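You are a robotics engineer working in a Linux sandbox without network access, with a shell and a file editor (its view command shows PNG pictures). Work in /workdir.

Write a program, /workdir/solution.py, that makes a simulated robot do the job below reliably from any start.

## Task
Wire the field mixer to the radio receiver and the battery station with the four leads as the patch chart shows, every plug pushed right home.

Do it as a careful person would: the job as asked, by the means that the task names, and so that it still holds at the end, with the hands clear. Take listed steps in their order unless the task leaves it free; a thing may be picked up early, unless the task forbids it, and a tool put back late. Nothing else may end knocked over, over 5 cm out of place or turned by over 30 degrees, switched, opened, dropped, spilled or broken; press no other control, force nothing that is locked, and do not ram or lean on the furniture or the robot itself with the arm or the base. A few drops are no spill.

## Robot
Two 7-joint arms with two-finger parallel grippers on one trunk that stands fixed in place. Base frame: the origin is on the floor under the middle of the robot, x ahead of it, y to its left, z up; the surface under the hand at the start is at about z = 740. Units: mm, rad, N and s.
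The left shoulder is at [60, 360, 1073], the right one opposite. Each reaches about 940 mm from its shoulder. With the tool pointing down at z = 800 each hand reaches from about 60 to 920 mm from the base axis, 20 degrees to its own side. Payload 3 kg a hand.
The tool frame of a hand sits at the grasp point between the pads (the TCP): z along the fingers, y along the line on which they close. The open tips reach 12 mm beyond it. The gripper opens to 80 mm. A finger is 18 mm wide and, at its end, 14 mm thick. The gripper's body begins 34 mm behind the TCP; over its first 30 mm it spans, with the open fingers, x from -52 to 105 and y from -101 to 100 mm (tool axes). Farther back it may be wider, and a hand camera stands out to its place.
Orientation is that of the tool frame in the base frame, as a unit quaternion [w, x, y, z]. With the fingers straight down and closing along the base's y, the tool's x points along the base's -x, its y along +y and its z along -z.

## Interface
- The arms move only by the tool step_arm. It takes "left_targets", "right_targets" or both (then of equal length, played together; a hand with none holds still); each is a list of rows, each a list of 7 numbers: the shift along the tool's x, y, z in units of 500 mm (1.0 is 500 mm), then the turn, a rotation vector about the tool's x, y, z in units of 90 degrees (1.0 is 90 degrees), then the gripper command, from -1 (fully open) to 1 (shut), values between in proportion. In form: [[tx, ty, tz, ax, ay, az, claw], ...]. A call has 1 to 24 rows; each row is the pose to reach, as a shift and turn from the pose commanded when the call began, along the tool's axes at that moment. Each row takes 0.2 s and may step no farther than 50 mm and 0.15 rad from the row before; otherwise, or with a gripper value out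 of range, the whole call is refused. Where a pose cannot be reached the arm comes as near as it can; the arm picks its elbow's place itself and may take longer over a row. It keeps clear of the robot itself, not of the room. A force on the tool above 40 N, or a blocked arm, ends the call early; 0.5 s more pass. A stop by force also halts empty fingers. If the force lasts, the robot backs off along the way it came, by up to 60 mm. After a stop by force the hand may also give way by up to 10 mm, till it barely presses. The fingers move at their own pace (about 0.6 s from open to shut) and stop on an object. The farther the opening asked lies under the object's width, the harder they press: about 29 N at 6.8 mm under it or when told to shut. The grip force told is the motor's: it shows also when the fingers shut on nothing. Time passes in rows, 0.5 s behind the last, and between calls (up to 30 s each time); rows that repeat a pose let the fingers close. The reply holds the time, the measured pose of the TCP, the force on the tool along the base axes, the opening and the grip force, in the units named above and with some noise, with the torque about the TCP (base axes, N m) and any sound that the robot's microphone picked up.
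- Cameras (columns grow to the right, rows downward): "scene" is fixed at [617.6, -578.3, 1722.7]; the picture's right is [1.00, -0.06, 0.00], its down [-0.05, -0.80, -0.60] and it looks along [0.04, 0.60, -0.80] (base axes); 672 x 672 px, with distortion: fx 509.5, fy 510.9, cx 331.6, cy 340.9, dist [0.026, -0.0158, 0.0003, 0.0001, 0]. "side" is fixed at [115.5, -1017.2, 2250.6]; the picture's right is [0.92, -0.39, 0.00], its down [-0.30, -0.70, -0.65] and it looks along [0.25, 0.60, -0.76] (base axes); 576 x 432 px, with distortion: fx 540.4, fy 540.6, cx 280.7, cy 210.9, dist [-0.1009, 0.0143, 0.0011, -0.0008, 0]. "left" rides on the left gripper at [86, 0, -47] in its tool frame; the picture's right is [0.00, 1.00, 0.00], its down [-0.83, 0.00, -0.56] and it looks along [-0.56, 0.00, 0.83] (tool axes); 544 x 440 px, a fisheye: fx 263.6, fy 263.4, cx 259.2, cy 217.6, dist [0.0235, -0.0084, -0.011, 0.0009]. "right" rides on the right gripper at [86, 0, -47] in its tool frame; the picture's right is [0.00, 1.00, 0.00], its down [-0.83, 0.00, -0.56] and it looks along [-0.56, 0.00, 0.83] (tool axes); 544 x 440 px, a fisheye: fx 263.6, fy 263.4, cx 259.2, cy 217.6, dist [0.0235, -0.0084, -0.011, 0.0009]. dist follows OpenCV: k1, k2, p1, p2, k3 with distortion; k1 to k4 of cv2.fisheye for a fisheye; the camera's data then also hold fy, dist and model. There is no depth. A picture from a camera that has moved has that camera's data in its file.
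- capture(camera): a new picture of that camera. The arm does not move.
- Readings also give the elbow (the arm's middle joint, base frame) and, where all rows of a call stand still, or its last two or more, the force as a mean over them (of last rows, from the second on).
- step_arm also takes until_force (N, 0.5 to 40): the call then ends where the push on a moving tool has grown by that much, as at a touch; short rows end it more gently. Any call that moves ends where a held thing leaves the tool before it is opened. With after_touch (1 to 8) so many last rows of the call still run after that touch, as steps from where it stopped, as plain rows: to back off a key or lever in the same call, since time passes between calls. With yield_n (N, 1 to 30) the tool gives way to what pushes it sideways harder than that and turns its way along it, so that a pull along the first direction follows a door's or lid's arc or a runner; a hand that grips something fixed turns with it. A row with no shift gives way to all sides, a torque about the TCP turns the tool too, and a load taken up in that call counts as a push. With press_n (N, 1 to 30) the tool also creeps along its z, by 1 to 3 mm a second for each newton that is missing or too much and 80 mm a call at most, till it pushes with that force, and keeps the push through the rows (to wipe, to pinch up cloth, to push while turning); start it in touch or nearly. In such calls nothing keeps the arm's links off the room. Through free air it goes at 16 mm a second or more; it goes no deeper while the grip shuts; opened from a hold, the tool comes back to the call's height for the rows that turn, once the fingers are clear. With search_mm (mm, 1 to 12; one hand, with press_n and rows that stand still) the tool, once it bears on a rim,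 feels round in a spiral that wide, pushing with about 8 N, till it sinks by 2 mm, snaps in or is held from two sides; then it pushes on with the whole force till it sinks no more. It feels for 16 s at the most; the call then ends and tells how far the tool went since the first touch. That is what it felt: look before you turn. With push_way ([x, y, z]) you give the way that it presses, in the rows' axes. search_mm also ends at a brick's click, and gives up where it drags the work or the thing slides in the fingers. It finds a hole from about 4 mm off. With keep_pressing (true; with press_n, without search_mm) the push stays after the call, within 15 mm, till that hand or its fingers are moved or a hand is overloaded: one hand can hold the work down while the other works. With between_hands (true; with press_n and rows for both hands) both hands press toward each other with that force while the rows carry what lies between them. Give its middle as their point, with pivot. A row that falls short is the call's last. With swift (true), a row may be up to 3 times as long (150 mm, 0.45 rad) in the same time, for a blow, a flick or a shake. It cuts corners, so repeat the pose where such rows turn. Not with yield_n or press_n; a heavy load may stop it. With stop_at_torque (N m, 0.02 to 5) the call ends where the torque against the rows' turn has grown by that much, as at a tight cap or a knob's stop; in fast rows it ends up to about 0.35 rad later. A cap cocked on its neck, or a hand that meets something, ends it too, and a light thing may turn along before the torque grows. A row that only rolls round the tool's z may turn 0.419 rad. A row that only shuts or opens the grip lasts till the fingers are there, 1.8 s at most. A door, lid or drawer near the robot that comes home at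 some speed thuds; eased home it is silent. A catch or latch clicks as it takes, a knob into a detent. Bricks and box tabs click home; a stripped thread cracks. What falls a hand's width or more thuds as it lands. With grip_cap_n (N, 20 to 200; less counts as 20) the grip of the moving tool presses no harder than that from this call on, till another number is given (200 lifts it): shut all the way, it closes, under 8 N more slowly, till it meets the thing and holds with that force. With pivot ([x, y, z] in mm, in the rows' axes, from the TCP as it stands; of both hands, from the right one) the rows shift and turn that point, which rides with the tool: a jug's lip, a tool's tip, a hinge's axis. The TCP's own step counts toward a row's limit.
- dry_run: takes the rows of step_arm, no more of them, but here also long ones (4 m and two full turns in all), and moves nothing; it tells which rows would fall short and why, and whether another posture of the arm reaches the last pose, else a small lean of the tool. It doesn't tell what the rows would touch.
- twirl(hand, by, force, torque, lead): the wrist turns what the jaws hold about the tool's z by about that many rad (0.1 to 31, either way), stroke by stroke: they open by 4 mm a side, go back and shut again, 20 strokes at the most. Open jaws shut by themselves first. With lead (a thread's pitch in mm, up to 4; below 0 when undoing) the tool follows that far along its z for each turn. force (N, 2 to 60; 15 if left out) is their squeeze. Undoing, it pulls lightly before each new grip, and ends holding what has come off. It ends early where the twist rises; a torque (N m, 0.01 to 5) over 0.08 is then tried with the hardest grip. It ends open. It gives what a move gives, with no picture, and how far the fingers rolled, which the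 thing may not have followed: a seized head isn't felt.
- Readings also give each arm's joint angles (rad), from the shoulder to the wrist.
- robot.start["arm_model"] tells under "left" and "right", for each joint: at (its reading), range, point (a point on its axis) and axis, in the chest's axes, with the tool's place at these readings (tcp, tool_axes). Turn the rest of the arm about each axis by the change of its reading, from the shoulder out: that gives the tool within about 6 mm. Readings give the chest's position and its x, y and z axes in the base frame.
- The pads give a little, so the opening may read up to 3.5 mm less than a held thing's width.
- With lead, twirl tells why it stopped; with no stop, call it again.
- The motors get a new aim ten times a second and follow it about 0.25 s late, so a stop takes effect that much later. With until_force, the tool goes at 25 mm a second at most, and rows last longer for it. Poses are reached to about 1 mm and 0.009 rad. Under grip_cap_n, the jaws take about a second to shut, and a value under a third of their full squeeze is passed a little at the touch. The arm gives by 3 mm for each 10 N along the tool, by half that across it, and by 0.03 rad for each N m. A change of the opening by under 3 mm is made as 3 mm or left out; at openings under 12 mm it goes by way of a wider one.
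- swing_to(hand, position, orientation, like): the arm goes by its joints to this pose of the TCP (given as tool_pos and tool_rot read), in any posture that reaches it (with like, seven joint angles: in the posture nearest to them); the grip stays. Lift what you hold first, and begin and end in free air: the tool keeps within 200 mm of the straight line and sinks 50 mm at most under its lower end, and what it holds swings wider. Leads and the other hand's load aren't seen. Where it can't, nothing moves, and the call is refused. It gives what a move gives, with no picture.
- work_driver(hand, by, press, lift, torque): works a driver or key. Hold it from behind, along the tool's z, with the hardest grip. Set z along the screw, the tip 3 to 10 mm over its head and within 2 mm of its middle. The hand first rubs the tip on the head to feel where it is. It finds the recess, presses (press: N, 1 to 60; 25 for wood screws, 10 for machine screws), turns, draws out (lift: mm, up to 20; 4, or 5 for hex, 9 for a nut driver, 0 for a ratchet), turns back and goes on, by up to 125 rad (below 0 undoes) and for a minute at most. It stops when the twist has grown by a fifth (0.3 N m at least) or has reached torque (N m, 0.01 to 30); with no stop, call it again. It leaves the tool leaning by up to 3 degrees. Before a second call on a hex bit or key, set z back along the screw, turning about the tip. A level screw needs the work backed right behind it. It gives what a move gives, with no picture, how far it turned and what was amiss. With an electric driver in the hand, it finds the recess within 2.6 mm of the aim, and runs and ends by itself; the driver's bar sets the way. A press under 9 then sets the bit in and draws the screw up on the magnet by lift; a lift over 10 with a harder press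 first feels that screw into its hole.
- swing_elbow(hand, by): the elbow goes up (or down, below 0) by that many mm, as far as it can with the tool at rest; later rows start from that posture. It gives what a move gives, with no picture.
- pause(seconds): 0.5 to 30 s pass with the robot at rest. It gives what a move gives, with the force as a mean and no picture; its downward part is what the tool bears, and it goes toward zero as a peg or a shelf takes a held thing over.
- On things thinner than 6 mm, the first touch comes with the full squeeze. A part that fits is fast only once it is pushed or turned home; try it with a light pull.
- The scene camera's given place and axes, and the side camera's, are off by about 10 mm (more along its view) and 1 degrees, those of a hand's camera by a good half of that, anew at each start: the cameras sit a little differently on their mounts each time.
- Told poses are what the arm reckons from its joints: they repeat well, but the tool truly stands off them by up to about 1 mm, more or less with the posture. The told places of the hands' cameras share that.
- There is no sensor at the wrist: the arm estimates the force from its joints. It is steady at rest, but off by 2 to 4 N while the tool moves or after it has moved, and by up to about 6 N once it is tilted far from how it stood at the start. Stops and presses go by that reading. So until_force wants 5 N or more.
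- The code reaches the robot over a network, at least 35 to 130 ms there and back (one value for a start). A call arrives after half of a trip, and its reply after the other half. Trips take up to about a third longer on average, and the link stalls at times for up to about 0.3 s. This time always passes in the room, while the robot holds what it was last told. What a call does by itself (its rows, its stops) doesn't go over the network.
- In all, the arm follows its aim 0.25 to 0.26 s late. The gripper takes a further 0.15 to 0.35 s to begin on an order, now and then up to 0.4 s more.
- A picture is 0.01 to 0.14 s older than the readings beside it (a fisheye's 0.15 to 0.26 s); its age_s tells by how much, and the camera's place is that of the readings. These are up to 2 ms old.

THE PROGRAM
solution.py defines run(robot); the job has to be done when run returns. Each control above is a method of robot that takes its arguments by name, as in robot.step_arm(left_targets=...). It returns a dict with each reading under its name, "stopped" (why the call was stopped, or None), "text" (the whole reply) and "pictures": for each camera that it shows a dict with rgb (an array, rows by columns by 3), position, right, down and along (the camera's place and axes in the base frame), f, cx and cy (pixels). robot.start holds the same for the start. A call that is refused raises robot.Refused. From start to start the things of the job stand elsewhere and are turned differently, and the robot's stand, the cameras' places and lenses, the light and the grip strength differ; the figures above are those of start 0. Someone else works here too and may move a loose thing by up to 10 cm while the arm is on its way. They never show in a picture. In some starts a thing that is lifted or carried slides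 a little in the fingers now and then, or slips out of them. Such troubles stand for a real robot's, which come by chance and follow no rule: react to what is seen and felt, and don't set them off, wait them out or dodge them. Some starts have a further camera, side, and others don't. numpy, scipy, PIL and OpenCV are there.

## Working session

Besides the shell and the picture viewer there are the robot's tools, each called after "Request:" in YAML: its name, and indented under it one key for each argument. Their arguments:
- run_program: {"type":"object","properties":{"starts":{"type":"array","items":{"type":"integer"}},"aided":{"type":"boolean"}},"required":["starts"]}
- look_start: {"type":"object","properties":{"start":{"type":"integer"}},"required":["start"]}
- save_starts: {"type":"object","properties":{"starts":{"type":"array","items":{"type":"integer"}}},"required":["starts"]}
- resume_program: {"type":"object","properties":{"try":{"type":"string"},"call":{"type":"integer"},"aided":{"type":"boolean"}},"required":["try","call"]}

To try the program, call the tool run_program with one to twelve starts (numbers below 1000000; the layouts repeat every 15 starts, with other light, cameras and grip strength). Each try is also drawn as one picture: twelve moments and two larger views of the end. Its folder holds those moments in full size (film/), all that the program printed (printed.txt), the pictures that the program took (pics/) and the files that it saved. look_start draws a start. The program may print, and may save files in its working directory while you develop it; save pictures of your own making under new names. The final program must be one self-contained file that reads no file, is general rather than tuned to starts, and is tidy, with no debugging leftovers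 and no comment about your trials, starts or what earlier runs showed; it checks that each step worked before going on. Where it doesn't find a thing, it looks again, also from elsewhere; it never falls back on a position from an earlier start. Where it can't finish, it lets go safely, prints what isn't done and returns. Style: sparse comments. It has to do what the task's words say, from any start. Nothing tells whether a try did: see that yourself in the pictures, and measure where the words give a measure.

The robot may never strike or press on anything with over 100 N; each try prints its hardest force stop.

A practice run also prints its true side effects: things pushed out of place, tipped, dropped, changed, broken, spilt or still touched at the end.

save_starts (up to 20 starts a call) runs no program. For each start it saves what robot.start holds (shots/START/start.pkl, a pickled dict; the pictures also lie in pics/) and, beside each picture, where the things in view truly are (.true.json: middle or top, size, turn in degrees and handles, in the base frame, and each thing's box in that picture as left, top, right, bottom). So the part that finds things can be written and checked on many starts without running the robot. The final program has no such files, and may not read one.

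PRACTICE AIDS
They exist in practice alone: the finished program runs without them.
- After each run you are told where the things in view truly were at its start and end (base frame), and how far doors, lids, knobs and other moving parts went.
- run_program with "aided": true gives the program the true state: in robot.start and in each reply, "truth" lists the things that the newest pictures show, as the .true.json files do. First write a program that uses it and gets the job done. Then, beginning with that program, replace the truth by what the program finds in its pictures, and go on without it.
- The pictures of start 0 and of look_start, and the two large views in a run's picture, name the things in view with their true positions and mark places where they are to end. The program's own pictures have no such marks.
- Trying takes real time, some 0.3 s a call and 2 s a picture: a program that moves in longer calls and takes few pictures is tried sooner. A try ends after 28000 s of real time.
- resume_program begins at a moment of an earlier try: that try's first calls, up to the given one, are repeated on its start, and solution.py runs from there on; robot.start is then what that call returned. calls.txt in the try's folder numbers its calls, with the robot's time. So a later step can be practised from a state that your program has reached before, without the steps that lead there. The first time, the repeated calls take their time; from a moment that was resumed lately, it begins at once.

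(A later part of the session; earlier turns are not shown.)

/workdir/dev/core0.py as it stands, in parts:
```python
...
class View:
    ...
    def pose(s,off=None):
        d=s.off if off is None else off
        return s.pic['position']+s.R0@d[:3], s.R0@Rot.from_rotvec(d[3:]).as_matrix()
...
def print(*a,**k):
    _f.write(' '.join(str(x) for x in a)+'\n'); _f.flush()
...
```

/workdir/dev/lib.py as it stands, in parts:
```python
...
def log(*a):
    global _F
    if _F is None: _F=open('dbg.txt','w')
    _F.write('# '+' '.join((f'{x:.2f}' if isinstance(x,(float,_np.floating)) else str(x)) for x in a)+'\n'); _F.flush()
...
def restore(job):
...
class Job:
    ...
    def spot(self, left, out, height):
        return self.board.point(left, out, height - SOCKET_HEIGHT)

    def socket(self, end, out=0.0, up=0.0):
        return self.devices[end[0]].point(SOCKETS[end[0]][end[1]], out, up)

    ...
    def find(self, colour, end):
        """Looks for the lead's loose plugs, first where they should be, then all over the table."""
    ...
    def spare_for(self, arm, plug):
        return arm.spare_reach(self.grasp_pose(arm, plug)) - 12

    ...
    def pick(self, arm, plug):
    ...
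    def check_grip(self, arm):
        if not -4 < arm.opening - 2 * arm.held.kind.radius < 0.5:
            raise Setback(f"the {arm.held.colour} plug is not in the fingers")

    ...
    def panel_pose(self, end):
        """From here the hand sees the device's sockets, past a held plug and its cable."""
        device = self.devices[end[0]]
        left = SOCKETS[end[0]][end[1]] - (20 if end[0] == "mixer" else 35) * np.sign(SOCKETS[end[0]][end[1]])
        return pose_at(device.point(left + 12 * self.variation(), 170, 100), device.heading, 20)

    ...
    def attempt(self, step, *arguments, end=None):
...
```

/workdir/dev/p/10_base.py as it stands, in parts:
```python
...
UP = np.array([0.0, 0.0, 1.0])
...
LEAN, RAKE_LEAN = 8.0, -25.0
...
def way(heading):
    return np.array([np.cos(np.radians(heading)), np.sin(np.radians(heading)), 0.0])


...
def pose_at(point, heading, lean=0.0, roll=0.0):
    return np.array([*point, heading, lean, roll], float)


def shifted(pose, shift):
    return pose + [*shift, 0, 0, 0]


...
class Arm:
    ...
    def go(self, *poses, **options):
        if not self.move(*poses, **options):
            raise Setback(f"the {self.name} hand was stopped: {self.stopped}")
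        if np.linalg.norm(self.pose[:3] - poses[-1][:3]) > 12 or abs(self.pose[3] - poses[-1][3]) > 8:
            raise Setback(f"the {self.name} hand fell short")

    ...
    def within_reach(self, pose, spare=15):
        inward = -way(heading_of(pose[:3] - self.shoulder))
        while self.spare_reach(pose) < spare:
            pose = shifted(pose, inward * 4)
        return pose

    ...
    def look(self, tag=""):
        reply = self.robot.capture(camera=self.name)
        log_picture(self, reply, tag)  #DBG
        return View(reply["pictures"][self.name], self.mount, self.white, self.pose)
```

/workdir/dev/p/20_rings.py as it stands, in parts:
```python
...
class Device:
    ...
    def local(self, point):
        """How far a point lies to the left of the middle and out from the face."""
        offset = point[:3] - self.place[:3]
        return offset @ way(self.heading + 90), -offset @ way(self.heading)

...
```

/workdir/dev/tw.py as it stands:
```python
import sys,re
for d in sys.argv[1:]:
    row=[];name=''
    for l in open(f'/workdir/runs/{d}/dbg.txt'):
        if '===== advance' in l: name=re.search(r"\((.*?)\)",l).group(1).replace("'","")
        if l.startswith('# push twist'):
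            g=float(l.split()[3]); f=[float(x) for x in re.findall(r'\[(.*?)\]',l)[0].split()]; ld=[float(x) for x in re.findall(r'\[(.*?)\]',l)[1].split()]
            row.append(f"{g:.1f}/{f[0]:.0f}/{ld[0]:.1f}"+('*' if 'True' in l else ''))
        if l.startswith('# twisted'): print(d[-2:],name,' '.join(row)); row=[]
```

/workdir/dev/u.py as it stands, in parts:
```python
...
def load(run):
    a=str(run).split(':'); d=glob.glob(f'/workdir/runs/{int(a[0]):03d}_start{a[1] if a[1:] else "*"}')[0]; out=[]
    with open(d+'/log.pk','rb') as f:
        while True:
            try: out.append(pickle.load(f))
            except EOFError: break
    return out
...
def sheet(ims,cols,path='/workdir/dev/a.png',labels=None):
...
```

View /workdir/runs/034_start48/film.png

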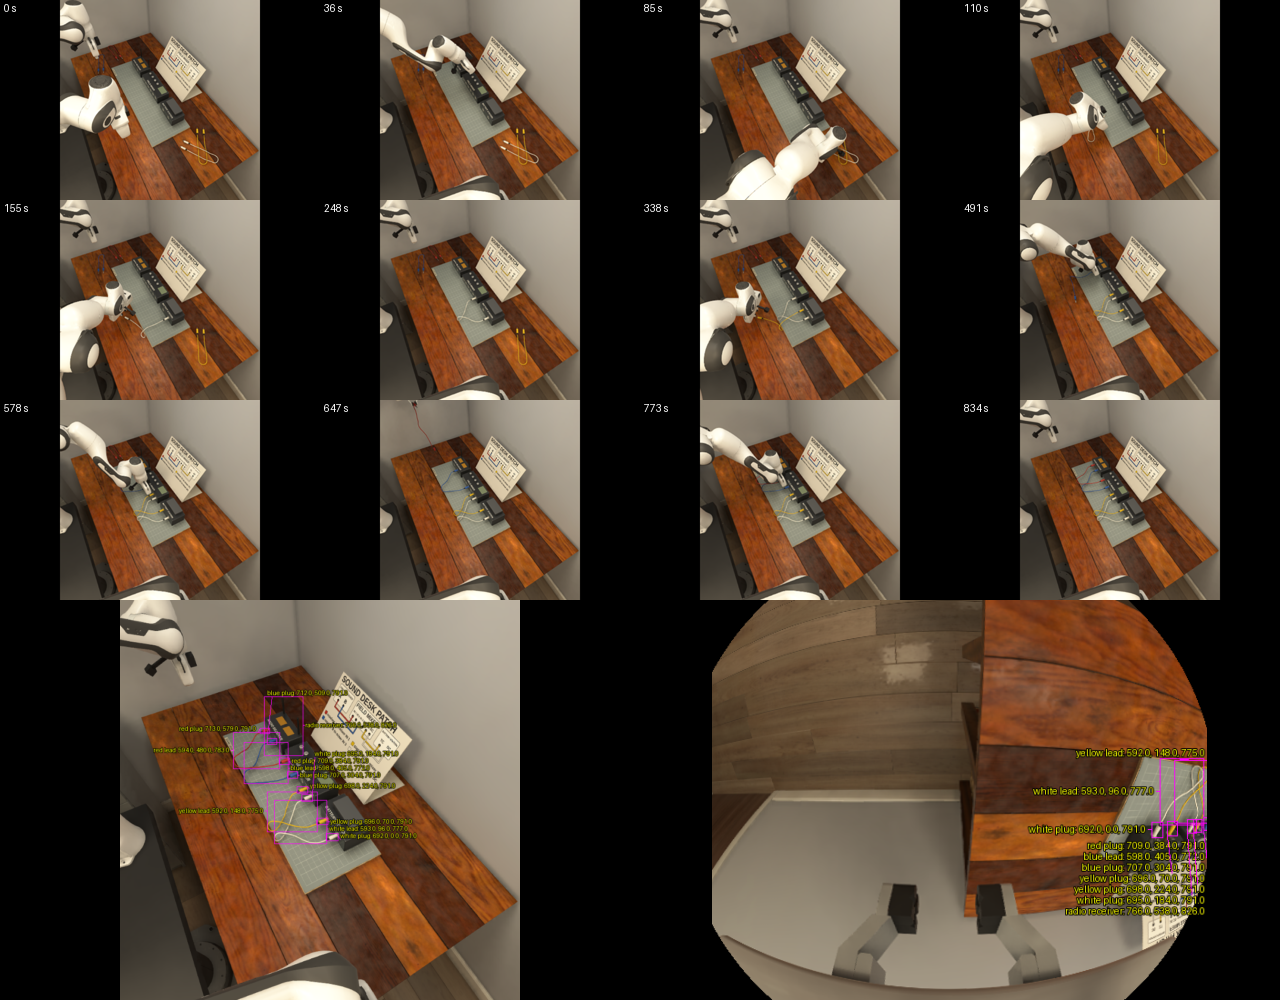

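```bash
cd /workdir; cat > dev/land.py <<'EOF'
import sys,re,glob
for d in sorted(glob.glob(f'/workdir/runs/{sys.argv[1]}_start*')):
    col=None;out=[];want=False
    for l in open(d+'/dbg.txt'):
        if '===== advance' in l: col=re.search(r"\['(\w+)', \('(\w+)', '([\w ]+)'",l).groups()
        if l.startswith('# cal left'): pass
        if l.startswith('# laid'):
            over=[round(float(x)) for x in re.findall(r'\[([^\[\]]*)\]\s*$',l)[0].split()]
            ps=[[round(float(x)) for x in m.split(',')] for m in re.findall(r'\(\[(.*?)\]',l)]
            low=[p[:2] for p in ps if p[2]<775]; want=True; c0=col[0]
        if l.startswith('# plugs') and want and col[1]=='mixer':
            ps=[[round(float(x)) for x in m.split(',')] for m in re.findall(r'array\(\[(.*?)\]',l)]
            out.append(f"{c0[0]} over{over[:2]} laid{low} then{[[p[0],p[1],p[3]] for p in ps]}"); want=False
    print(d[-2:],' | '.join(out))
EOF
python dev/land.py 034 | cut -c1-330; python dev/tw.py 034_start48 034_start47 034_start51 | cut -c1-250
```

```text
35 w over[487, 186] laid[[428, 196]] then[[437, 211, 96]] | y over[458, 207] laid[[397, 199]] then[[406, 197, 130]] | b over[499, 302] laid[[407, 346]] then[[416, 340, -110]] | r over[503, 371] laid[[219, 443]] then[[262, 506, -172]]
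40 w over[530, 154] laid[[451, 169]] then[[483, 149, 130]] | y over[498, 177] laid[[400, 203]] then[[400, 200, 128]] | b over[564, 299] laid[[479, 298]] then[[488, 291, -102]] | r over[565, 369] laid[[501, 363]] then[[513, 356, -100]]
42 w over[475, 197] laid[[416, 198]] then[[434, 181, 120]] | y over[444, 216] laid[[372, 237]] then[[382, 249, 110]] | b over[487, 320] laid[[416, 353]] then[[426, 347, -100]] | r over[489, 390] laid[[403, 402]] then[[415, 395, -106]]
46 w over[540, 131] laid[[502, 114]] then[[509, 111, 108]] | y over[512, 165] laid[[449, 128]] then[[454, 132, 130]] | b over[545, 242] laid[[447, 297]] then[[456, 291, -110]] | r over[549, 309] laid[[361, 338]] then[[342, 365, -162]]
47 w over[500, 179] laid[[438, 186]] then[[449, 202, 96]] | y over[465, 200] laid[[392, 166]] then[[402, 166, 138]] | b over[501, 287] laid[[419, 336]] then[[427, 330, -108]] | r over[501, 353] laid[[229, 395]] then[[252, 502, -176]]
48 w over[495, 180] laid[[441, 182]] then[[457, 171, 120]] | y over[465, 203] laid[[395, 199]] then[[411, 195, 138]] | b over[514, 312] laid[[442, 356]] then[[453, 350, -102]] | r over[515, 381] laid[[458, 373]] then[[472, 367, -98]]
49 w over[523, 116] laid[[483, 178]] then[[492, 190, 92]] | y over[509, 170] laid[[453, 135]] then[[464, 131, 126]] | b over[522, 225] laid[[440, 269]] then[[450, 263, -104]] | r over[520, 296] laid[[298, 322]] then[[299, 341, -156]]
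51 w over[484, 139] laid[[426, 131]] then[[442, 117, 118]] | y over[474, 196] laid[[417, 169]] then[[422, 180, 104]] | b over[483, 248] laid[[415, 330]] then[[420, 325, -124]] | r over[482, 315] laid[[411, 314]] then[[424, 308, -104]]
52 w over[522, 154] laid[[457, 160]] then[[467, 176, 100]] | y over[490, 185] laid[[410, 188]] then[[399, 183, 152]] | b over[519, 265] laid[[447, 265]] then[[456, 260, -96]] | r over[517, 335] laid[[472, 325]] then[[485, 320, -92]]
53 w over[556, 118] laid[[501, 110]] then[[515, 96, 114]] | y over[529, 156] laid[[470, 132]] then[[481, 129, 130]] | b over[559, 226] laid[[491, 210]] then[[498, 203, -98]] | r over[562, 296] laid[[456, 336]] then[[466, 327, -112]]
56 w over[503, 141] laid[[443, 133]] then[[460, 117, 116]] | y over[485, 188] laid[[408, 148]] then[[421, 144, 132]] | b over[502, 251] laid[[422, 301]] then[[431, 295, -106]] | r over[502, 321] laid[[433, 326]] then[[445, 319, -100]]
58 w over[509, 169] laid[[440, 172]] then[[447, 188, 108]] | y over[476, 197] laid[[419, 166]] then[[428, 169, 140]] | b over[515, 291] laid[[451, 320]] then[[462, 315, -96]]
48 station, DC 2.7/6/1.8 0.4/6/0.7 -1.4/4/0.2* -2.0/8/1.5
48 mixer, DC 2.5/8/1.4 2.1/8/1.9 1.8/9/2.3 -0.6/4/0.4 -2.4/5/0.6* -2.6/10/1.9
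48 station, TC 4.1/6/1.4 3.4/4/1.9 0.6/4/1.0 -1.4/6/0.9* -1.7/7/1.9 -2.0/9/2.6
48 mixer, TC 4.2/5/1.8 2.8/4/1.9 -0.2/5/0.7* -0.4/7/2.1 -0.8/12/2.8
48 receiver, B 9.8/6/1.4 9.0/9/2.0 8.3/8/1.9 8.0/8/2.3 6.0/3/1.0 3.3/3/0.4 1.1/5/0.4 -0.9/1/0.1 -3.3/4/0.1* -3.7/8/1.7
48 mixer, IN 3 10.0/6/1.2 9.2/8/1.7 8.8/8/1.9 8.2/6/2.2 5.8/6/0.9 4.5/4/0.8 2.5/6/0.7 0.3/1/-0.2 -1.2/5/0.8* -2.4/6/1.1 -2.5/12/2.2
48 receiver, A 10.1/5/1.6 9.1/8/2.1 8.7/8/2.2 8.1/7/2.3 6.3/4/1.4 4.0/3/0.9 1.8/3/0.9 -0.5/3/0.7 -2.8/5/0.5* -3.0/8/1.9
48 mixer, IN 1 9.5/6/1.1 8.6/7/1.6 8.0/8/2.1 5.6/3/0.5 3.6/3/0.5 1.1/2/0.1 -0.7/4/0.7 -2.4/6/1.0* -2.5/7/2.2 -2.9/10/2.8
47 station, DC 2.7/7/3.0 1.0/6/2.5 -1.8/3/1.0* -2.3/6/2.6 -2.7/9/3.6
47 mixer, DC 2.0/8/3.1 1.5/7/3.2 1.1/8/3.9 -1.8/3/1.8* -3.1/6/2.6 -3.9/8/3.0
47 station, TC 4.4/8/1.1 3.9/5/1.2 3.0/8/1.9 0.5/1/0.1* -1.1/4/1.0 -1.4/10/2.5
47 mixer, TC 5.0/6/2.2 4.5/8/2.9 2.5/5/1.6 0.8/3/1.6* -0.1/6/2.8 -0.5/8/3.7
47 receiver, B 8.9/5/1.4 7.9/5/1.9 6.9/9/2.4 6.5/8/2.5 5.8/8/2.3 5.4/8/2.6 4.9/8/2.7 4.3/7/2.9 3.3/8/2.8 2.8/7/2.8 1.9/11/2.9 1.4/8/2.5 0.9/9/2.8 0.6/11/2.8 0.2/6/2.4 -0.2/8/3.2
47 receiver, B 10.9/6/1.9 10.0/8/2.3 9.3/6/2.4 8.5/6/2.9 7.4/9/3.2 7.0/6/3.0 5.3/8/2.5 3.3/4/1.4 1.5/2/1.5 -0.9/3/1.6 -3.3/2/1.3* -4.6/9/2.4
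47 mixer, IN 3 10.3/4/1.2 9.9/7/2.6 8.9/10/2.7 8.4/9/2.2 8.1/8/2.4 7.7/10/2.7 6.3/6/1.5 4.7/4/1.1 2.6/5/0.9 0.6/3/0.4 -1.5/6/0.4 -2.9/3/0.3* -3.5/11/1.7
47 receiver, A 16.2/6/1.9 14.4/5/1.5 12.4/5/1.2 10.9/5/1.2 10.4/8/2.4 9.4/9/2.2 8.8/4/2.1 7.7/10/2.7 7.0/8/2.2 6.4/8/2.3 5.9/9/2.4 5.3/9/2.4 4.8/8/2.2 4.5/9/2.5 3.9/9/2.3 3.5/7/2.4
47 receiver, A 11.2/5/2.4 10.0/8/2.8 9.4/6/3.0 7.5/6/2.5 4.9/4/1.1 3.0/4/1.1 1.3/4/1.2 -0.8/4/0.8* -2.1/6/1.4 -2.6/9/2.2
51 station, DC 4.7/5/1.2 4.3/10/2.2 3.9/6/2.1 1.0/4/0.4 -0.6/4/0.7* -0.9/10/2.3
51 mixer, DC 3.2/5/2.1 2.7/7/3.2 -0.9/1/0.6* -1.8/7/2.1 -2.2/9/2.7
51 station, TC 4.7/6/1.8 4.3/9/2.7 2.7/4/1.6 -0.4/4/0.5* -1.1/7/1.8 -1.2/6/2.5 -1.5/9/3.5
51 mixer, TC 4.8/7/2.4 4.0/7/2.6 3.2/8/2.9 2.6/8/3.0 2.1/7/3.2 -1.3/3/1.0* -2.1/9/2.4
51 receiver, B 9.9/4/0.9 8.4/6/1.1 7.4/8/1.4 6.6/7/1.4 5.8/10/1.6 5.4/8/1.4 4.6/8/1.4 4.2/8/1.5 3.4/7/1.5 2.5/10/1.6 2.2/8/1.5 1.4/7/1.4 0.8/10/1.7 0.4/9/1.5 -0.1/9/1.5 -0.6/7/1.6
51 receiver, B 11.2/6/1.6 10.5/5/2.3 9.6/9/2.9 9.1/5/2.8 8.3/9/3.5 6.3/5/2.0 4.0/4/1.3 2.3/2/1.6 -0.3/3/1.2 -2.7/5/0.9* -3.0/8/2.2
51 mixer, IN 3 10.6/7/1.4 10.2/9/1.9 9.6/12/1.8 9.5/8/1.3 9.2/8/1.8 8.6/10/2.0 8.4/10/1.9 8.2/10/1.9 7.8/10/1.8 7.5/7/1.6 7.1/12/2.1 7.1/7/1.9 6.6/10/2.4 5.5/9/1.4 5.2/11/1.5 5.1/8/1.2
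51 mixer, IN 3 11.0/5/2.1 10.2/7/2.8 9.5/7/3.2 8.8/9/3.5 6.2/6/1.4 4.4/5/0.9 2.6/1/0.8 0.1/5/0.8 -1.5/3/0.9* -1.8/8/2.8
51 receiver, A 10.2/8/1.7 9.4/8/1.7 8.6/8/1.6 8.2/8/1.9 7.8/7/2.3 5.0/4/0.4 2.9/2/0.4 0.3/3/0.3 -1.8/2/0.3* -3.0/8/1.4 -3.2/9/2.1
51 mixer, IN 1 11.0/7/1.2 10.2/6/1.4 9.2/7/1.7 6.8/4/0.1 5.4/3/0.5 3.0/4/0.1 1.1/1/0.1 -0.8/3/0.7* -1.1/9/2.5
```

```bash
cd /workdir; for s in 48 35 40 42 46 47 49 51 52 53 56 58; do echo "$s: $(grep '^# twisted' runs/034_start$s/dbg.txt | awk '{printf "%s/%s%s ",$3,$4,($5=="True"?"*":"")}')  gaps: $(grep '^# gap' runs/034_start$s/dbg.txt | tail -8 | awk '{printf "%s%s ",$4,$8}')"; done; grep -h "wide search\|# search\|swing refused" runs/034_start*/dbg.txt | cut -c1-100 | sort | uniq -c
```

```text
48: 4/-2.01* 6/-2.61* 6/-2.02* 5/-0.82* 10/-3.71* 11/-2.53* 10/-3.03* 10/-2.93*   gaps: -0.13[-0.4] 0.16[-0.4] 0.14[-0.6] 0.33[0.2] 0.16[-0.3] 0.48[0.1] -0.06[0.2] -0.30[0.5] 
35: 5/-2.01* 5/-1.03* 6/-2.14* 5/-1.43* 10/-4.70* 8/-1.19* 9/-6.25*   gaps: -0.09[0.2] 0.86[1.1] 0.28[-0.2] 0.91[0.1] -0.14[0.5] 0.36[0.6] -0.20[0.3] 
40: 4/-2.88* 7/-2.40* 8/-2.88* 7/-3.03* 12/-3.90* 10/-2.24* 10/-3.38* 12/-4.30*   gaps: -0.12[0.1] 0.07[0.5] 0.30[0.4] 0.12[0.5] 0.14[0.6] 0.23[0.1] -0.21[1.4] -0.35[1.9] 
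42: 5/-1.34* 6/-1.54* 6/-2.50* 5/0.61* 16/5.41 13/-3.16* 11/-2.75* 13/-5.39* 11/-3.04*   gaps: -0.09[-0.6] 0.05[-0.4] 0.10[0.2] 0.39[0.2] 0.48[-1.2] -0.55[-0.7] 0.03[-0.2] -0.74[0.4] 
46: 4/-2.06* 5/-2.84* 6/-1.63* 7/-4.57* 11/-6.42* 11/-3.36* 16/0.38 12/-3.70*   gaps: 0.57[0.6] -0.03[-0.5] 0.16[0.4] 0.04[-0.2] 0.52[0.6] -0.01[-0.0] 11.53[10.4] 0.35[-0.0] 
47: 5/-2.68* 6/-3.91* 6/-1.40* 6/-0.51* 16/-0.17 12/-4.57* 13/-3.50* 16/3.45 10/-2.56*   gaps: -0.35[-0.3] 0.44[0.8] 0.72[-0.4] 11.55[11.0] 0.06[-0.3] 0.42[-0.1] 11.28[11.4] -0.24[-0.2] 
49: 6/-3.58* 4/-0.46* 16/-1.33 8/-1.77* 7/-1.71* 9/-2.25* 8/-1.18* 16/-5.51 3/-1.21*   gaps: -0.17[-0.4] 5.63[4.6] -0.14[-0.6] 0.33[-0.6] -0.03[-0.3] 0.25[-0.5] 2.53[2.0] -0.27[-0.1] 
51: 6/-0.86* 5/-2.23* 7/-1.54* 7/-2.09* 16/-0.56 11/-3.00* 16/5.10 10/-1.78* 11/-3.22* 9/-1.12*   gaps: -0.13[0.6] 0.09[0.5] 0.18[0.3] 0.11[0.8] 0.40[0.4] -0.41[0.7] 0.33[0.8] -0.29[1.6] 
52: 6/-1.77* 5/-3.39* 6/-0.03* 5/0.25* 13/-3.59* 16/-0.86 3/0.15* 16/-0.62 6/-1.50* 16/3.91 10/-1.98*   gaps: 0.16[0.5] 0.15[0.3] 0.07[-0.1] 0.35[0.6] 0.34[0.9] 0.16[0.8] 0.19[0.5] -0.28[1.8] 
53: 3/-0.56* 4/-1.08* 7/-1.70* 9/-2.56* 9/-2.43* 9/-2.33* 10/-2.79* 11/-1.42*   gaps: -0.09[0.4] 0.03[0.4] 0.18[-0.0] 0.21[0.3] 0.45[-0.4] 0.19[0.3] 0.18[-0.1] -0.05[0.6] 
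56: 7/-4.12* 7/-4.16* 6/-2.40* 6/-2.04* 9/-2.95* 12/-4.88* 12/-6.45* 9/-2.84*   gaps: 0.15[-0.3] 0.34[-0.1] 0.35[0.2] 0.46[0.1] 0.40[-0.2] 1.01[0.7] 0.26[0.8] -0.05[0.7] 
58: 6/-1.27* 7/0.60* 5/-0.00* 3/1.72* 16/-0.71 9/-1.71* 16/2.30 4/-0.56*   gaps: -0.00[0.8] -0.13[-0.3] 0.28[1.5] 0.37[-0.4] 12.12[11.1] -0.03[-0.8] 5.99[5.8] 0.00[0.2] 
      1 # search : [4.712, -2.269]
      1 # search [4.189, -2.793]
     10 # swing refused it found no way there; nothing moved
```

```bash
cd /workdir; for s in 47 51 52 42; do echo "== $s"; grep -E "^# (=====|dev|twisted|gap|hole|held )" runs/034_start$s/dbg.txt | awk '/===== advance \[.blue/{p=1} /===== inspect_all/{p=0} p' | cut -c1-150 | sed 's/array//g' | grep -v "^# hole" | head -32; done
```

```text
== 47
# ===== advance ['blue', ('receiver', 'B')] call 257
# dev [695.83 520.65 790.33  -0.49] 2 [[698.8, 517.0, 0.0]]
# held [21.55  0.74 -6.49 -0.47  1.08] share 1.00 rise 0.92 tilt 0.08 12.40 [(([-1.28,  1.04,  0.7 ]), 90)]
# twisted 16 -0.17 False
# ===== advance ['blue', ('receiver', 'B')] call 314
# gap blue 11.55 share 1.00 true [11.0]
# dev [700.97 517.15 790.75   1.72] 2 [[702.8, 512.4, 2.0]]
# twisted 12 -4.57 True
# ===== advance ['blue', ('receiver', 'B')] call 336
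# gap blue 0.06 share 1.00 true [-0.3]
# dev [702.33 516.25 790.81   2.32] 2 [[704.9, 511.5, 3.0]]
# ===== advance ['blue', ('mixer', 'IN 3')] call 338
# dev [698.01 260.22 790.24  -0.25] 5 [[699.7, 262.0, 0.0]]
# held [22.34  0.8  -6.05 -0.09  1.87] share 1.00 rise 1.97 tilt 0.87 12.40 [(([0.13, 0.59, 0.69]), 91)]
# twisted 13 -3.50 True
# ===== advance ['blue', ('mixer', 'IN 3')] call 385
# gap blue 0.42 share 1.00 true [-0.1]
# dev [698.82 261.14 790.62  -0.08] 6 [[699.7, 262.0, 0.0]]
# ===== advance ['red', ('receiver', 'A')] call 387
# dev [702.15 515.55 790.52   2.33] 2 [[704.9, 511.5, 3.0]]
# held [22.2   0.66 -5.92 -0.35  0.84] share 1.00 rise 1.35 tilt -0.16 12.40 [(([-0.27,  1.03,  0.29]), 90)]
# twisted 16 3.45 False
# ===== advance ['red', ('receiver', 'A')] call 443
# gap red 11.28 share 1.00 true [11.4]
# dev [704.5  517.35 790.65   1.8 ] 2 [[706.8, 512.4, 2.0]]
# twisted 10 -2.56 True
# ===== advance ['red', ('receiver', 'A')] call 463
# gap red -0.24 share 1.00 true [-0.2]
# dev [705.5  518.42 790.76   1.14] 2 [[707.8, 514.2, 1.0]]
# ===== advance ['red', ('mixer', 'IN 1')] call 465
# ===== advance ['red', ('mixer', 'IN 1')] call 472
# ===== advance ['red', ('mixer', 'IN 1')] call 478
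== 51
# ===== advance ['blue', ('receiver', 'B')] call 256
# dev [676.6  484.93 791.3    0.44] 2 [[677.8, 480.2, 1.0]]
# held [21.75  0.97 -6.38 -0.25  4.02] share 1.00 rise 2.86 tilt 3.02 12.80 [(([-0.91,  1.66, -0.24]), 93)]
# twisted 16 -0.56 False
# ===== advance ['blue', ('receiver', 'B')] call 314
# gap blue 12.10 share 1.00 true [12.2]
# dev [682.37 481.53 791.41   2.94] 2 [[683.9, 476.5, 3.0]]
# twisted 11 -3.00 True
# ===== advance ['blue', ('receiver', 'B')] call 335
# gap blue -0.17 share 1.00 true [0.1]
# dev [683.11 481.39 791.27   3.32] 2 [[684.9, 475.7, 4.0]]
# ===== advance ['blue', ('mixer', 'IN 3')] call 337
# dev [681.11 225.58 791.48   0.54] 6 [[681.7, 225.2, 1.0]]
# held [22.    1.04 -7.07 -0.25  0.94] share 1.00 rise 0.65 tilt -0.06 12.80 [(([-0.37,  0.54, -0.21]), 90)]
# twisted 16 5.10 False
# ===== advance ['blue', ('mixer', 'IN 3')] call 390
# gap blue 11.45 share 1.00 true [11.4]
# dev [681.59 225.71 791.13   0.58] 6 [[681.7, 226.2, 1.0]]
# twisted 10 -1.78 True
# ===== advance ['blue', ('mixer', 'IN 3')] call 410
# gap blue 0.26 share 1.00 true [-0.2]
# dev [682.   226.04 791.03   0.57] 6 [[682.7, 226.2, 1.0]]
# ===== advance ['red', ('receiver', 'A')] call 412
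# dev [684.02 481.   791.14   3.3 ] 2 [[685.9, 476.7, 4.0]]
# held [22.51  1.09 -6.75 -0.15  1.92] share 1.00 rise 1.20 tilt 0.92 12.80 [(([-0.47,  0.91, -0.44]), 91)]
# twisted 11 -3.22 True
# ===== advance ['red', ('receiver', 'A')] call 465
# gap red -0.03 share 1.00 true [0.4]
# dev [685.38 481.72 791.12   3.2 ] 2 [[686.9, 477.5, 3.0]]
# ===== advance ['red', ('mixer', 'IN 1')] call 467
# dev [682.47 225.37 791.22   0.24] 6 [[682.7, 226.2, 1.0]]
# held [21.49  1.08 -6.8  -0.17  0.38] share 1.00 rise 0.33 tilt -0.62 12.50 [(([-0.06,  1.  , -0.31]), 89)]
== 52
# ===== advance ['blue', ('receiver', 'B')] call 239
# dev [709.68 504.55 791.29   1.44] 2 [[710.8, 499.2, 1.0]]
# held [22.07  0.27 -6.96 -0.04  1.8 ] share 1.00 rise 0.82 tilt 0.80 12.90 [(([ 0.17, -0.53, -0.88]), 91)]
# twisted 13 -3.59 True
# ===== advance ['blue', ('receiver', 'B')] call 294
# gap blue 0.12 share 1.00 true [0.5]
# dev [710.41 504.84 791.59   1.8 ] 2 [[711.8, 498.4, 2.0]]
# ===== advance ['blue', ('mixer', 'IN 3')] call 296
# dev [716.03 244.28 791.39   1.55] 5 [[715.7, 244.2, 1.0]]
# held [21.95  0.09 -7.43 -0.51  1.68] share 1.00 rise 0.68 tilt 0.68 12.90 [(([-0.99, -0.18, -0.84]), 90)]
# twisted 16 -0.86 False
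# ===== advance ['blue', ('mixer', 'IN 3')] call 347
# gap blue 3.59 share 0.94 true [3.2]
# dev [716.73 244.28 791.53   1.56] 6 [[716.7, 244.2, 1.0]]
# twisted 3 0.15 True
# ===== advance ['blue', ('mixer', 'IN 3')] call 360
# gap blue 0.21 share 0.94 true [0.3]
# dev [716.87 244.42 791.51   1.57] 6 [[716.7, 244.2, 1.0]]
# ===== advance ['red', ('receiver', 'A')] call 362
# dev [710.88 504.53 791.43   1.69] 2 [[712.8, 498.4, 2.0]]
# held [21.48  0.32 -6.94 -0.12  1.52] share 0.94 rise 1.00 tilt 0.52 12.90 [(([-0.74, -0.62, -1.04]), 90)]
# twisted 16 -0.62 False
# ===== advance ['red', ('receiver', 'A')] call 418
# gap red 6.84 share 0.97 true [7.6]
# dev [713.36 504.95 791.46   1.18] 2 [[714.8, 499.2, 1.0]]
# twisted 6 -1.50 True
# ===== advance ['red', ('receiver', 'A')] call 434
# gap red -0.13 share 0.97 true [0.8]
# dev [714.21 505.96 791.43   0.67] 2 [[715.8, 501.0, 0.0]]
# ===== advance ['red', ('mixer', 'IN 1')] call 436
# dev [718.58 244.31 792.11   1.22] 5 [[717.7, 244.2, 1.0]]
# held [22.22 -0.01 -7.16 -0.53  1.5 ] share 1.00 rise 0.86 tilt 0.50 12.90 [(([-0.4 ,  0.44, -1.34]), 90)]
== 42
# ===== advance ['blue', ('receiver', 'B')] call 240
# dev [686.48 550.61 790.51  -1.19] 2 [[689.8, 544.8, -1.0]]
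# held [22.36  0.33 -7.67 -0.08 -0.38] share 0.94 rise -0.73 tilt -1.38 12.60 [(([ 1.24, -0.57, -0.71]), 89)]
# twisted 16 5.41 False
# ===== advance ['blue', ('receiver', 'B')] call 291
# gap blue 11.18 share 0.91 true [10.2]
# dev [687.83 551.14 790.64  -1.1 ] 2 [[690.8, 545.8, -1.0]]
# twisted 13 -3.16 True
# ===== advance ['blue', ('receiver', 'B')] call 314
# gap blue 0.30 share 0.94 true [-0.4]
# dev [689.2  551.11 790.82  -0.91] 2 [[691.8, 545.8, -1.0]]
# ===== advance ['blue', ('mixer', 'IN 3')] call 316
# dev [683.92 289.7  789.72  -0.45] 5 [[685.7, 289.0, 0.0]]
# held [21.93  0.3  -6.47 -0.18  1.51] share 1.00 rise 1.05 tilt 0.51 12.60 [(([-0.32, -0.12, -0.14]), 90)]
# twisted 11 -2.75 True
# ===== advance ['blue', ('mixer', 'IN 3')] call 362
# gap blue 0.28 share 1.00 true [0.0]
# dev [684.82 290.53 790.3   -0.56] 6 [[685.7, 289.0, 0.0]]
# ===== advance ['red', ('receiver', 'A')] call 364
# dev [688.8  550.81 790.44  -1.03] 2 [[691.8, 545.8, -1.0]]
# held [21.88  0.4  -6.14 -0.03  4.56] share 1.00 rise 3.78 tilt 3.56 12.60 [(([-0.25, -0.42,  0.86]), 93)]
# twisted 13 -5.39 True
# ===== advance ['red', ('receiver', 'A')] call 417
# gap red -0.40 share 0.91 true [-0.9]
# dev [691.32 551.33 790.47  -1.31] 2 [[693.8, 544.8, -1.0]]
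# ===== advance ['red', ('mixer', 'IN 1')] call 419
# dev [685.61 289.98 790.43  -0.63] 5 [[686.7, 289.8, -1.0]]
# held [21.74  0.15 -7.12 -0.49  1.29] share 1.00 rise 0.59 tilt 0.29 12.60 [(([ 0.25, -0.02,  0.19]), 90)]
# twisted 11 -3.04 True
# ===== advance ['red', ('mixer', 'IN 1')] call 459
# gap red 0.30 share 0.97 true [0.2]
# dev [685.88 290.52 790.5   -0.74] 5 [[686.7, 289.8, -1.0]]
```

```bash
cd /workdir; cat dev/u.py | head -30; for s in 35 47 49 48; do grep -n -A0 -E "^# (pic [0-9]+ (hang|laid)|laid)" runs/034_start$s/dbg.txt | tail -3 | cut -c1-200; done; awk '/===== advance \[.red/{p=1} p' runs/034_start35/dbg.txt | grep -v "^# push" | sed -n '14,32p' | cut -c1-170
```

```text
import pickle,glob,cv2,numpy as np,sys
sys.path.insert(0,'/workdir/dev')
import lib
from lib import *
lib.log=lambda *a:print('#',*[(f'{x:.2f}' if isinstance(x,(float,np.floating)) else x) for x in a])
def load(run):
    a=str(run).split(':'); d=glob.glob(f'/workdir/runs/{int(a[0]):03d}_start{a[1] if a[1:] else "*"}')[0]; out=[]
    with open(d+'/log.pk','rb') as f:
        while True:
            try: out.append(pickle.load(f))
            except EOFError: break
    return out
def V(e,mount=None,white=None): return View(e['pic'],(e['mount'] if abs(e['mount'][2])>40 else e['mount']+[0,-44.3,-87.2,0,0,0]) if mount is None else mount,e.get('white',1.) if white is None else white,e['pose'])
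def T(e,name): return [t for t in e['truth'] or [] if t['name']==name]
def sheet(ims,cols,path='/workdir/dev/a.png',labels=None):
    h=max(i.shape[0] for i in ims); w=max(i.shape[1] for i in ims); out=[]
    for k,i in enumerate(ims):
        i=np.clip(i,0,255).astype(np.uint8)
        if i.ndim==2: i=np.dstack([i]*3)
        o=np.zeros((h,w,3),np.uint8); o[:i.shape[0],:i.shape[1]]=i
        if labels: cv2.putText(o,str(labels[k]),(4,16),0,.55,(0,255,0),1,cv2.LINE_AA)
        out.append(o)
    while len(out)%cols: out.append(out[0]*0)
    cv2.imwrite(path,np.vstack([np.hstack(out[k:k+cols]) for k in range(0,len(out),cols)])[:,:,::-1])
def pic(e,sc=1):
    im=e['pic']['rgb']
    if e['cam'] in('left','right'): im=im[::-1,::-1]
    k=sc*544/im.shape[1] if e['cam'] in('left','right') else sc*440/im.shape[0]
    return cv2.resize(im,None,fx=k,fy=k,interpolation=cv2.INTER_AREA if k<1 else cv2.INTER_CUBIC)
if __name__=='__main__':
--
564:# pic 61 laid scene
565:# laid [([559.0, 530.0, 887.0], 102), ([219.0, 443.0, 655.0], 12)] [ 503.1   371.41 1240.1 ]
--
654:# pic 64 laid scene
655:# laid [([549.0, 510.0, 887.0], 102), ([229.0, 395.0, 649.0], 4)] [ 501.    352.6  1239.41]
--
616:# pic 63 laid scene
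617:# laid [([562.0, 460.0, 887.0], 106), ([298.0, 322.0, 747.0], 90)] [ 520.43  295.65 1239.63]
--
592:# pic 63 laid scene
593:# laid [([564.0, 544.0, 887.0], 102), ([458.0, 373.0, 748.0], 82)] [ 515.49  381.14 1239.75]
t 592.4 l [622.9  749.   755.   -83.17   7.88  -0.06] e[ 0.73  0.11 -0.24] F[ 1.5 -0.8  0.5] op 28.1 q[-41, 52, 7, 88, 2, 45, -122] 
t 593.6 l [623.1  749.2  753.6  -83.17   7.96   0.01] e[0.93 0.31 0.86] F[ 0.8 -0.9  2.3] op 27.9 q[-41, 52, 7, 88, 2, 44, -122] 
t 595.0 l [623.1  749.2  753.6  -83.17   7.8    0.02] e[0.93 0.31 3.36] F[-1.  -2.2  7. ] op 27.7 q[-41, 52, 7, 88, 2, 44, -122] 
t 596.0 l [623.   749.1  754.5  -83.17   7.88  -0.06] e[ 0.83  0.21 -0.3 ] F[ 0.8 -0.7  0.3] op 28.1 q[-41, 52, 7, 88, 2, 45, -122] 
# lower 0.36 [ 0.83  0.21  1.26  0.07 -0.12 -0.06] [ 0.8 -0.7  0.3] 
t 597.4 l [623.1  749.1  754.6  -83.17   7.88  -0.06] e[ 0.93  0.21 -0.2 ] F[ 0.8 -0.6  0.4] op 12.8 q[-41, 52, 7, 88, 2, 45, -122] 
# held0 [22.12  0.   -7.04  0.    0.  ] 12.80 99.71
t 598.8 l [620.8  739.3  803.9  -83.17   8.04  -0.07] e[-0.62  0.06 -0.7 ] F[ 0.4  0.  -2.1] op 12.8 q[-41, 45, 7, 92, 3, 47, -121] 
t 603.5 l [ 600.4   725.5  1240.7   -83.09    8.03   -0.08] e[-0.52 -0.35  0.6 ] F[ 0.4 -1.2 -1.9] op 12.8 q[-42, 25, 8, 59, 4, 100, -117] 
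# pic 60 hang scene
t 609.0 l [ 501.4   371.6  1239.2    -3.58    8.14    0.25] e[-1.7   0.19 -0.9 ] F[ 1.2  1.2 -1. ] op 12.6 q[-34, -30, 25, 122, 14, 77, -17] 
t 610.0 l [ 501.4   371.6  1239.3    -3.58    8.14    0.25] e[-1.7   0.19 -0.8 ] F[ 1.2  1.2 -1. ] op 12.6 q[-34, -30, 25, 122, 14, 77, -17] 
t 614.7 l [541.3  531.   890.8   -2.86  20.06  -0.31] e[ 0.9  -1.41 -0.25] F[ 0.5 -0.6 -0.6] op 12.6 q[-37, 9, 20, 145, 30, 9, -50] 
# pic 61 laid scene
# laid [([559.0, 530.0, 887.0], 102), ([219.0, 443.0, 655.0], 12)] [ 503.1   371.41 1240.1 ]
t 616.2 l [540.1  533.1  890.4   -2.82  20.03   0.15] e[-0.3   0.69 -0.65] F[ 1.4 -1.2 -1.5] op 12.6 q[-37, 9, 20, 146, 29, 8, -49] 
# pic 62 panel left
# dev [710.2  524.05 791.21  -2.63] 2 [[711.8, 518.6, -2.0]]
t 618.8 l [625.3  563.1  788.4   -2.53   8.26   0.07] e[-0.48  0.13  0.16] F[ 1.4 -0.5 -0.7] op 12.6 q[-22, 34, 3, 120, 5, 18, -28] 
```

```bash
cd /workdir/dev; python - <<'EOF'
from u import *
ims=[];lab=[]
for s in (35,47,49,48):
    L=load(f'34:{s}')
    h=[e for e in L if e['tag']=='hang'][-1]; l=[e for e in L if e['tag']=='laid'][-1]
    print(s,[(t['name'],t['centre'],t.get('size')) for t in h['truth'] if 'red' in t['name']])
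    for e in (h,l): ims.append(cv2.resize(e['pic']['rgb'],(500,500),interpolation=cv2.INTER_AREA)); lab.append(f"{s} {e['tag']}")
sheet(ims[0::2]+ims[1::2],4,labels=lab[0::2]+lab[1::2])
for c in ('white','yellow','blue'):
  for e in L:
    if e['tag']=='hang': print(c,[(t['centre']) for t in e['truth'] if t['name']==c+' plug'],e['pose'][:3])
EOF
```

```text
35 [('red lead', [607.0, 770.0, 1056.0], None), ('red plug', [603.0, 709.0, 1233.0], [14.0, 14.0, 70.0]), ('red plug', [642.0, 758.0, 832.0], [14.0, 14.0, 70.0])]
47 [('red lead', [618.0, 747.0, 1057.0], None), ('red plug', [656.0, 688.0, 1233.0], [14.0, 14.0, 70.0]), ('red plug', [637.0, 763.0, 830.0], [14.0, 14.0, 70.0])]
49 [('red lead', [644.0, 726.0, 1053.0], None), ('red plug', [635.0, 660.0, 1233.0], [14.0, 14.0, 70.0]), ('red plug', [683.0, 721.0, 829.0], [14.0, 14.0, 70.0])]
48 [('red lead', [586.0, 806.0, 1056.0], None), ('red plug', [578.0, 738.0, 1233.0], [14.0, 14.0, 70.0]), ('red plug', [621.0, 801.0, 832.0], [14.0, 14.0, 70.0])]
white [[688.0, -201.0, 1230.0], [740.0, -180.0, 853.0]] [ 691.3 -206.4 1239. ]
white [[690.0, -1.0, 791.0], [693.0, 184.0, 791.0]] [ 737.4 -184.5 1239.4]
white [[691.0, 0.0, 791.0], [694.0, 184.0, 791.0]] [ 438.5  717.  1240.3]
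white [[691.0, 0.0, 791.0], [694.0, 184.0, 791.0]] [ 576.8  755.6 1239.9]
yellow [[837.0, -161.0, 746.0], [871.0, -185.0, 746.0]] [ 691.3 -206.4 1239. ]
yellow [[742.0, -177.0, 1231.0], [699.0, -276.0, 849.0]] [ 737.4 -184.5 1239.4]
yellow [[694.0, 69.0, 791.0], [696.0, 224.0, 791.0]] [ 438.5  717.  1240.3]
yellow [[695.0, 70.0, 791.0], [697.0, 224.0, 791.0]] [ 576.8  755.6 1239.9]
blue [[428.0, 710.0, 747.0], [468.0, 697.0, 747.0]] [ 691.3 -206.4 1239. ]
blue [[428.0, 710.0, 747.0], [468.0, 697.0, 747.0]] [ 737.4 -184.5 1239.4]
blue [[433.0, 700.0, 1232.0], [475.0, 707.0, 830.0]] [ 438.5  717.  1240.3]
blue [[710.0, 508.0, 791.0], [706.0, 304.0, 791.0]] [ 576.8  755.6 1239.9]
```

View /workdir/dev/a.png

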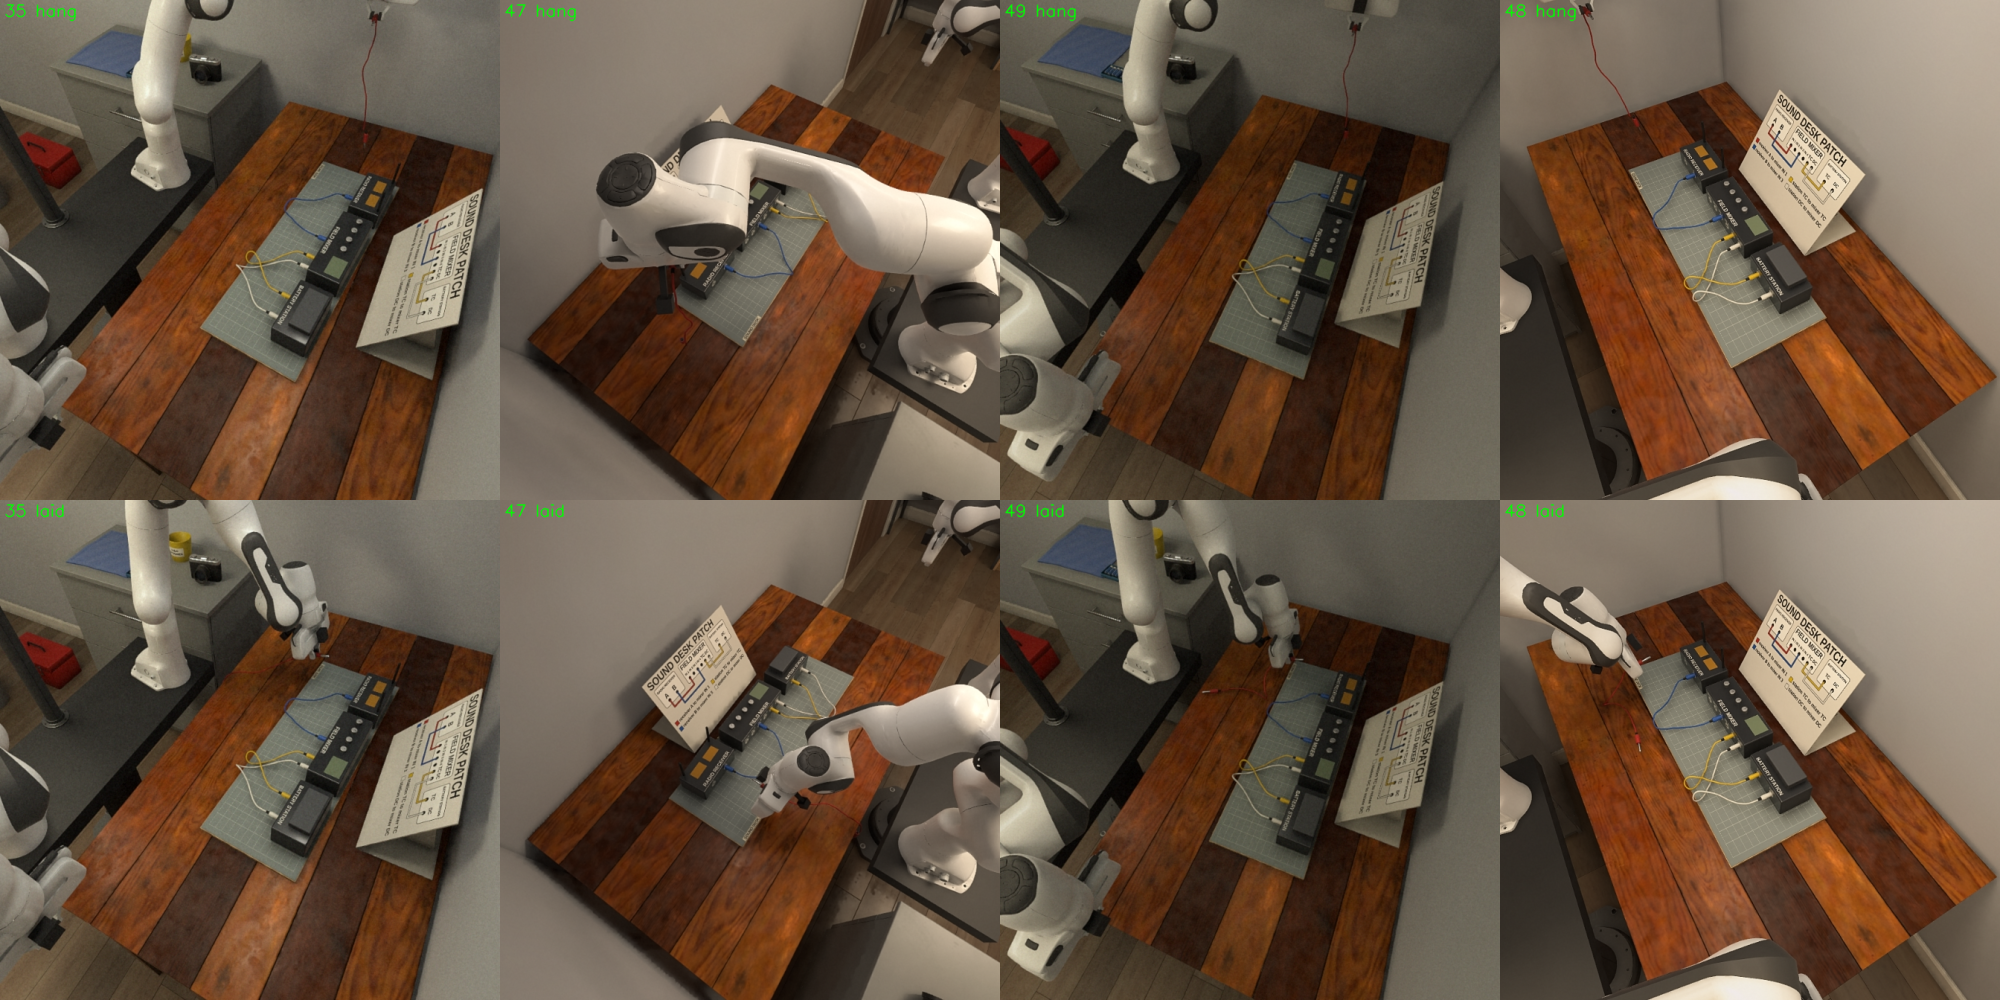

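```bash
cd /workdir/dev; cat > t_lay.py <<'EOF'
def where(arm,tag):
    for cam in ("scene",):
        r=arm.robot.capture(camera=cam)
        ps=[t for t in r["truth"] if t["name"]==arm.held.colour+" plug" and np.linalg.norm(t["centre"]-arm.pose[:3])>80]
        log("at",tag,arm.pose[:3].round(),[(t["centre"],t["tilt"],t["yaw"]) for t in ps])
def run(robot):
    job = restore(Job(robot))
    job.attempt(job.survey)
    end = [e for e in job.wiring["red"] if e[0]!="mixer"][0]
    arm = job.left
    plug = max(job.find("red", end), key=lambda p: job.spare_for(arm, p))
    job.pick(arm, plug)
    home = arm.pose.copy()
    left, heading = job.board.local(job.socket(end))[0], job.board.heading
    for variant in "ABCABC":
        log("-----", variant)
        arm.go(arm.within_reach(pose_at([*home[:2], job.table + 500], home[3], LEAN), 25), step=35, eased=True)
        arm.look("x")
        over = arm.within_reach(pose_at(job.spot(left - (200 if variant!="C" else 230), 195, 500), heading, LEAN), 25)
        arm.go(over, step=30, eased=True, settle=6)
        if variant=="A":
            arm.go(shifted(over, UP * -40), job.panel_pose(end), step=20)
        elif variant=="B":
            across=way(heading+90)
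            arm.go(shifted(over, UP * -55), shifted(over, UP*-90+across*130), shifted(over, UP*-170+across*230), job.panel_pose(end), step=20)
        else:
            for _ in range(4): where(arm,"over")
            across=way(heading+90)
            for p in (shifted(over, UP * -55), shifted(over, UP*-90+across*130), shifted(over, UP*-170+across*260), job.panel_pose(end)):
                arm.go(p,step=20); where(arm,"step")
        where(arm,"laid")
        job.check_grip(arm)
        arm.go(pose_at([*home[:2], job.table + 150], home[3], LEAN), step=30)
EOF
python build.py debug t_lay.py
```

```text
(no output)
```

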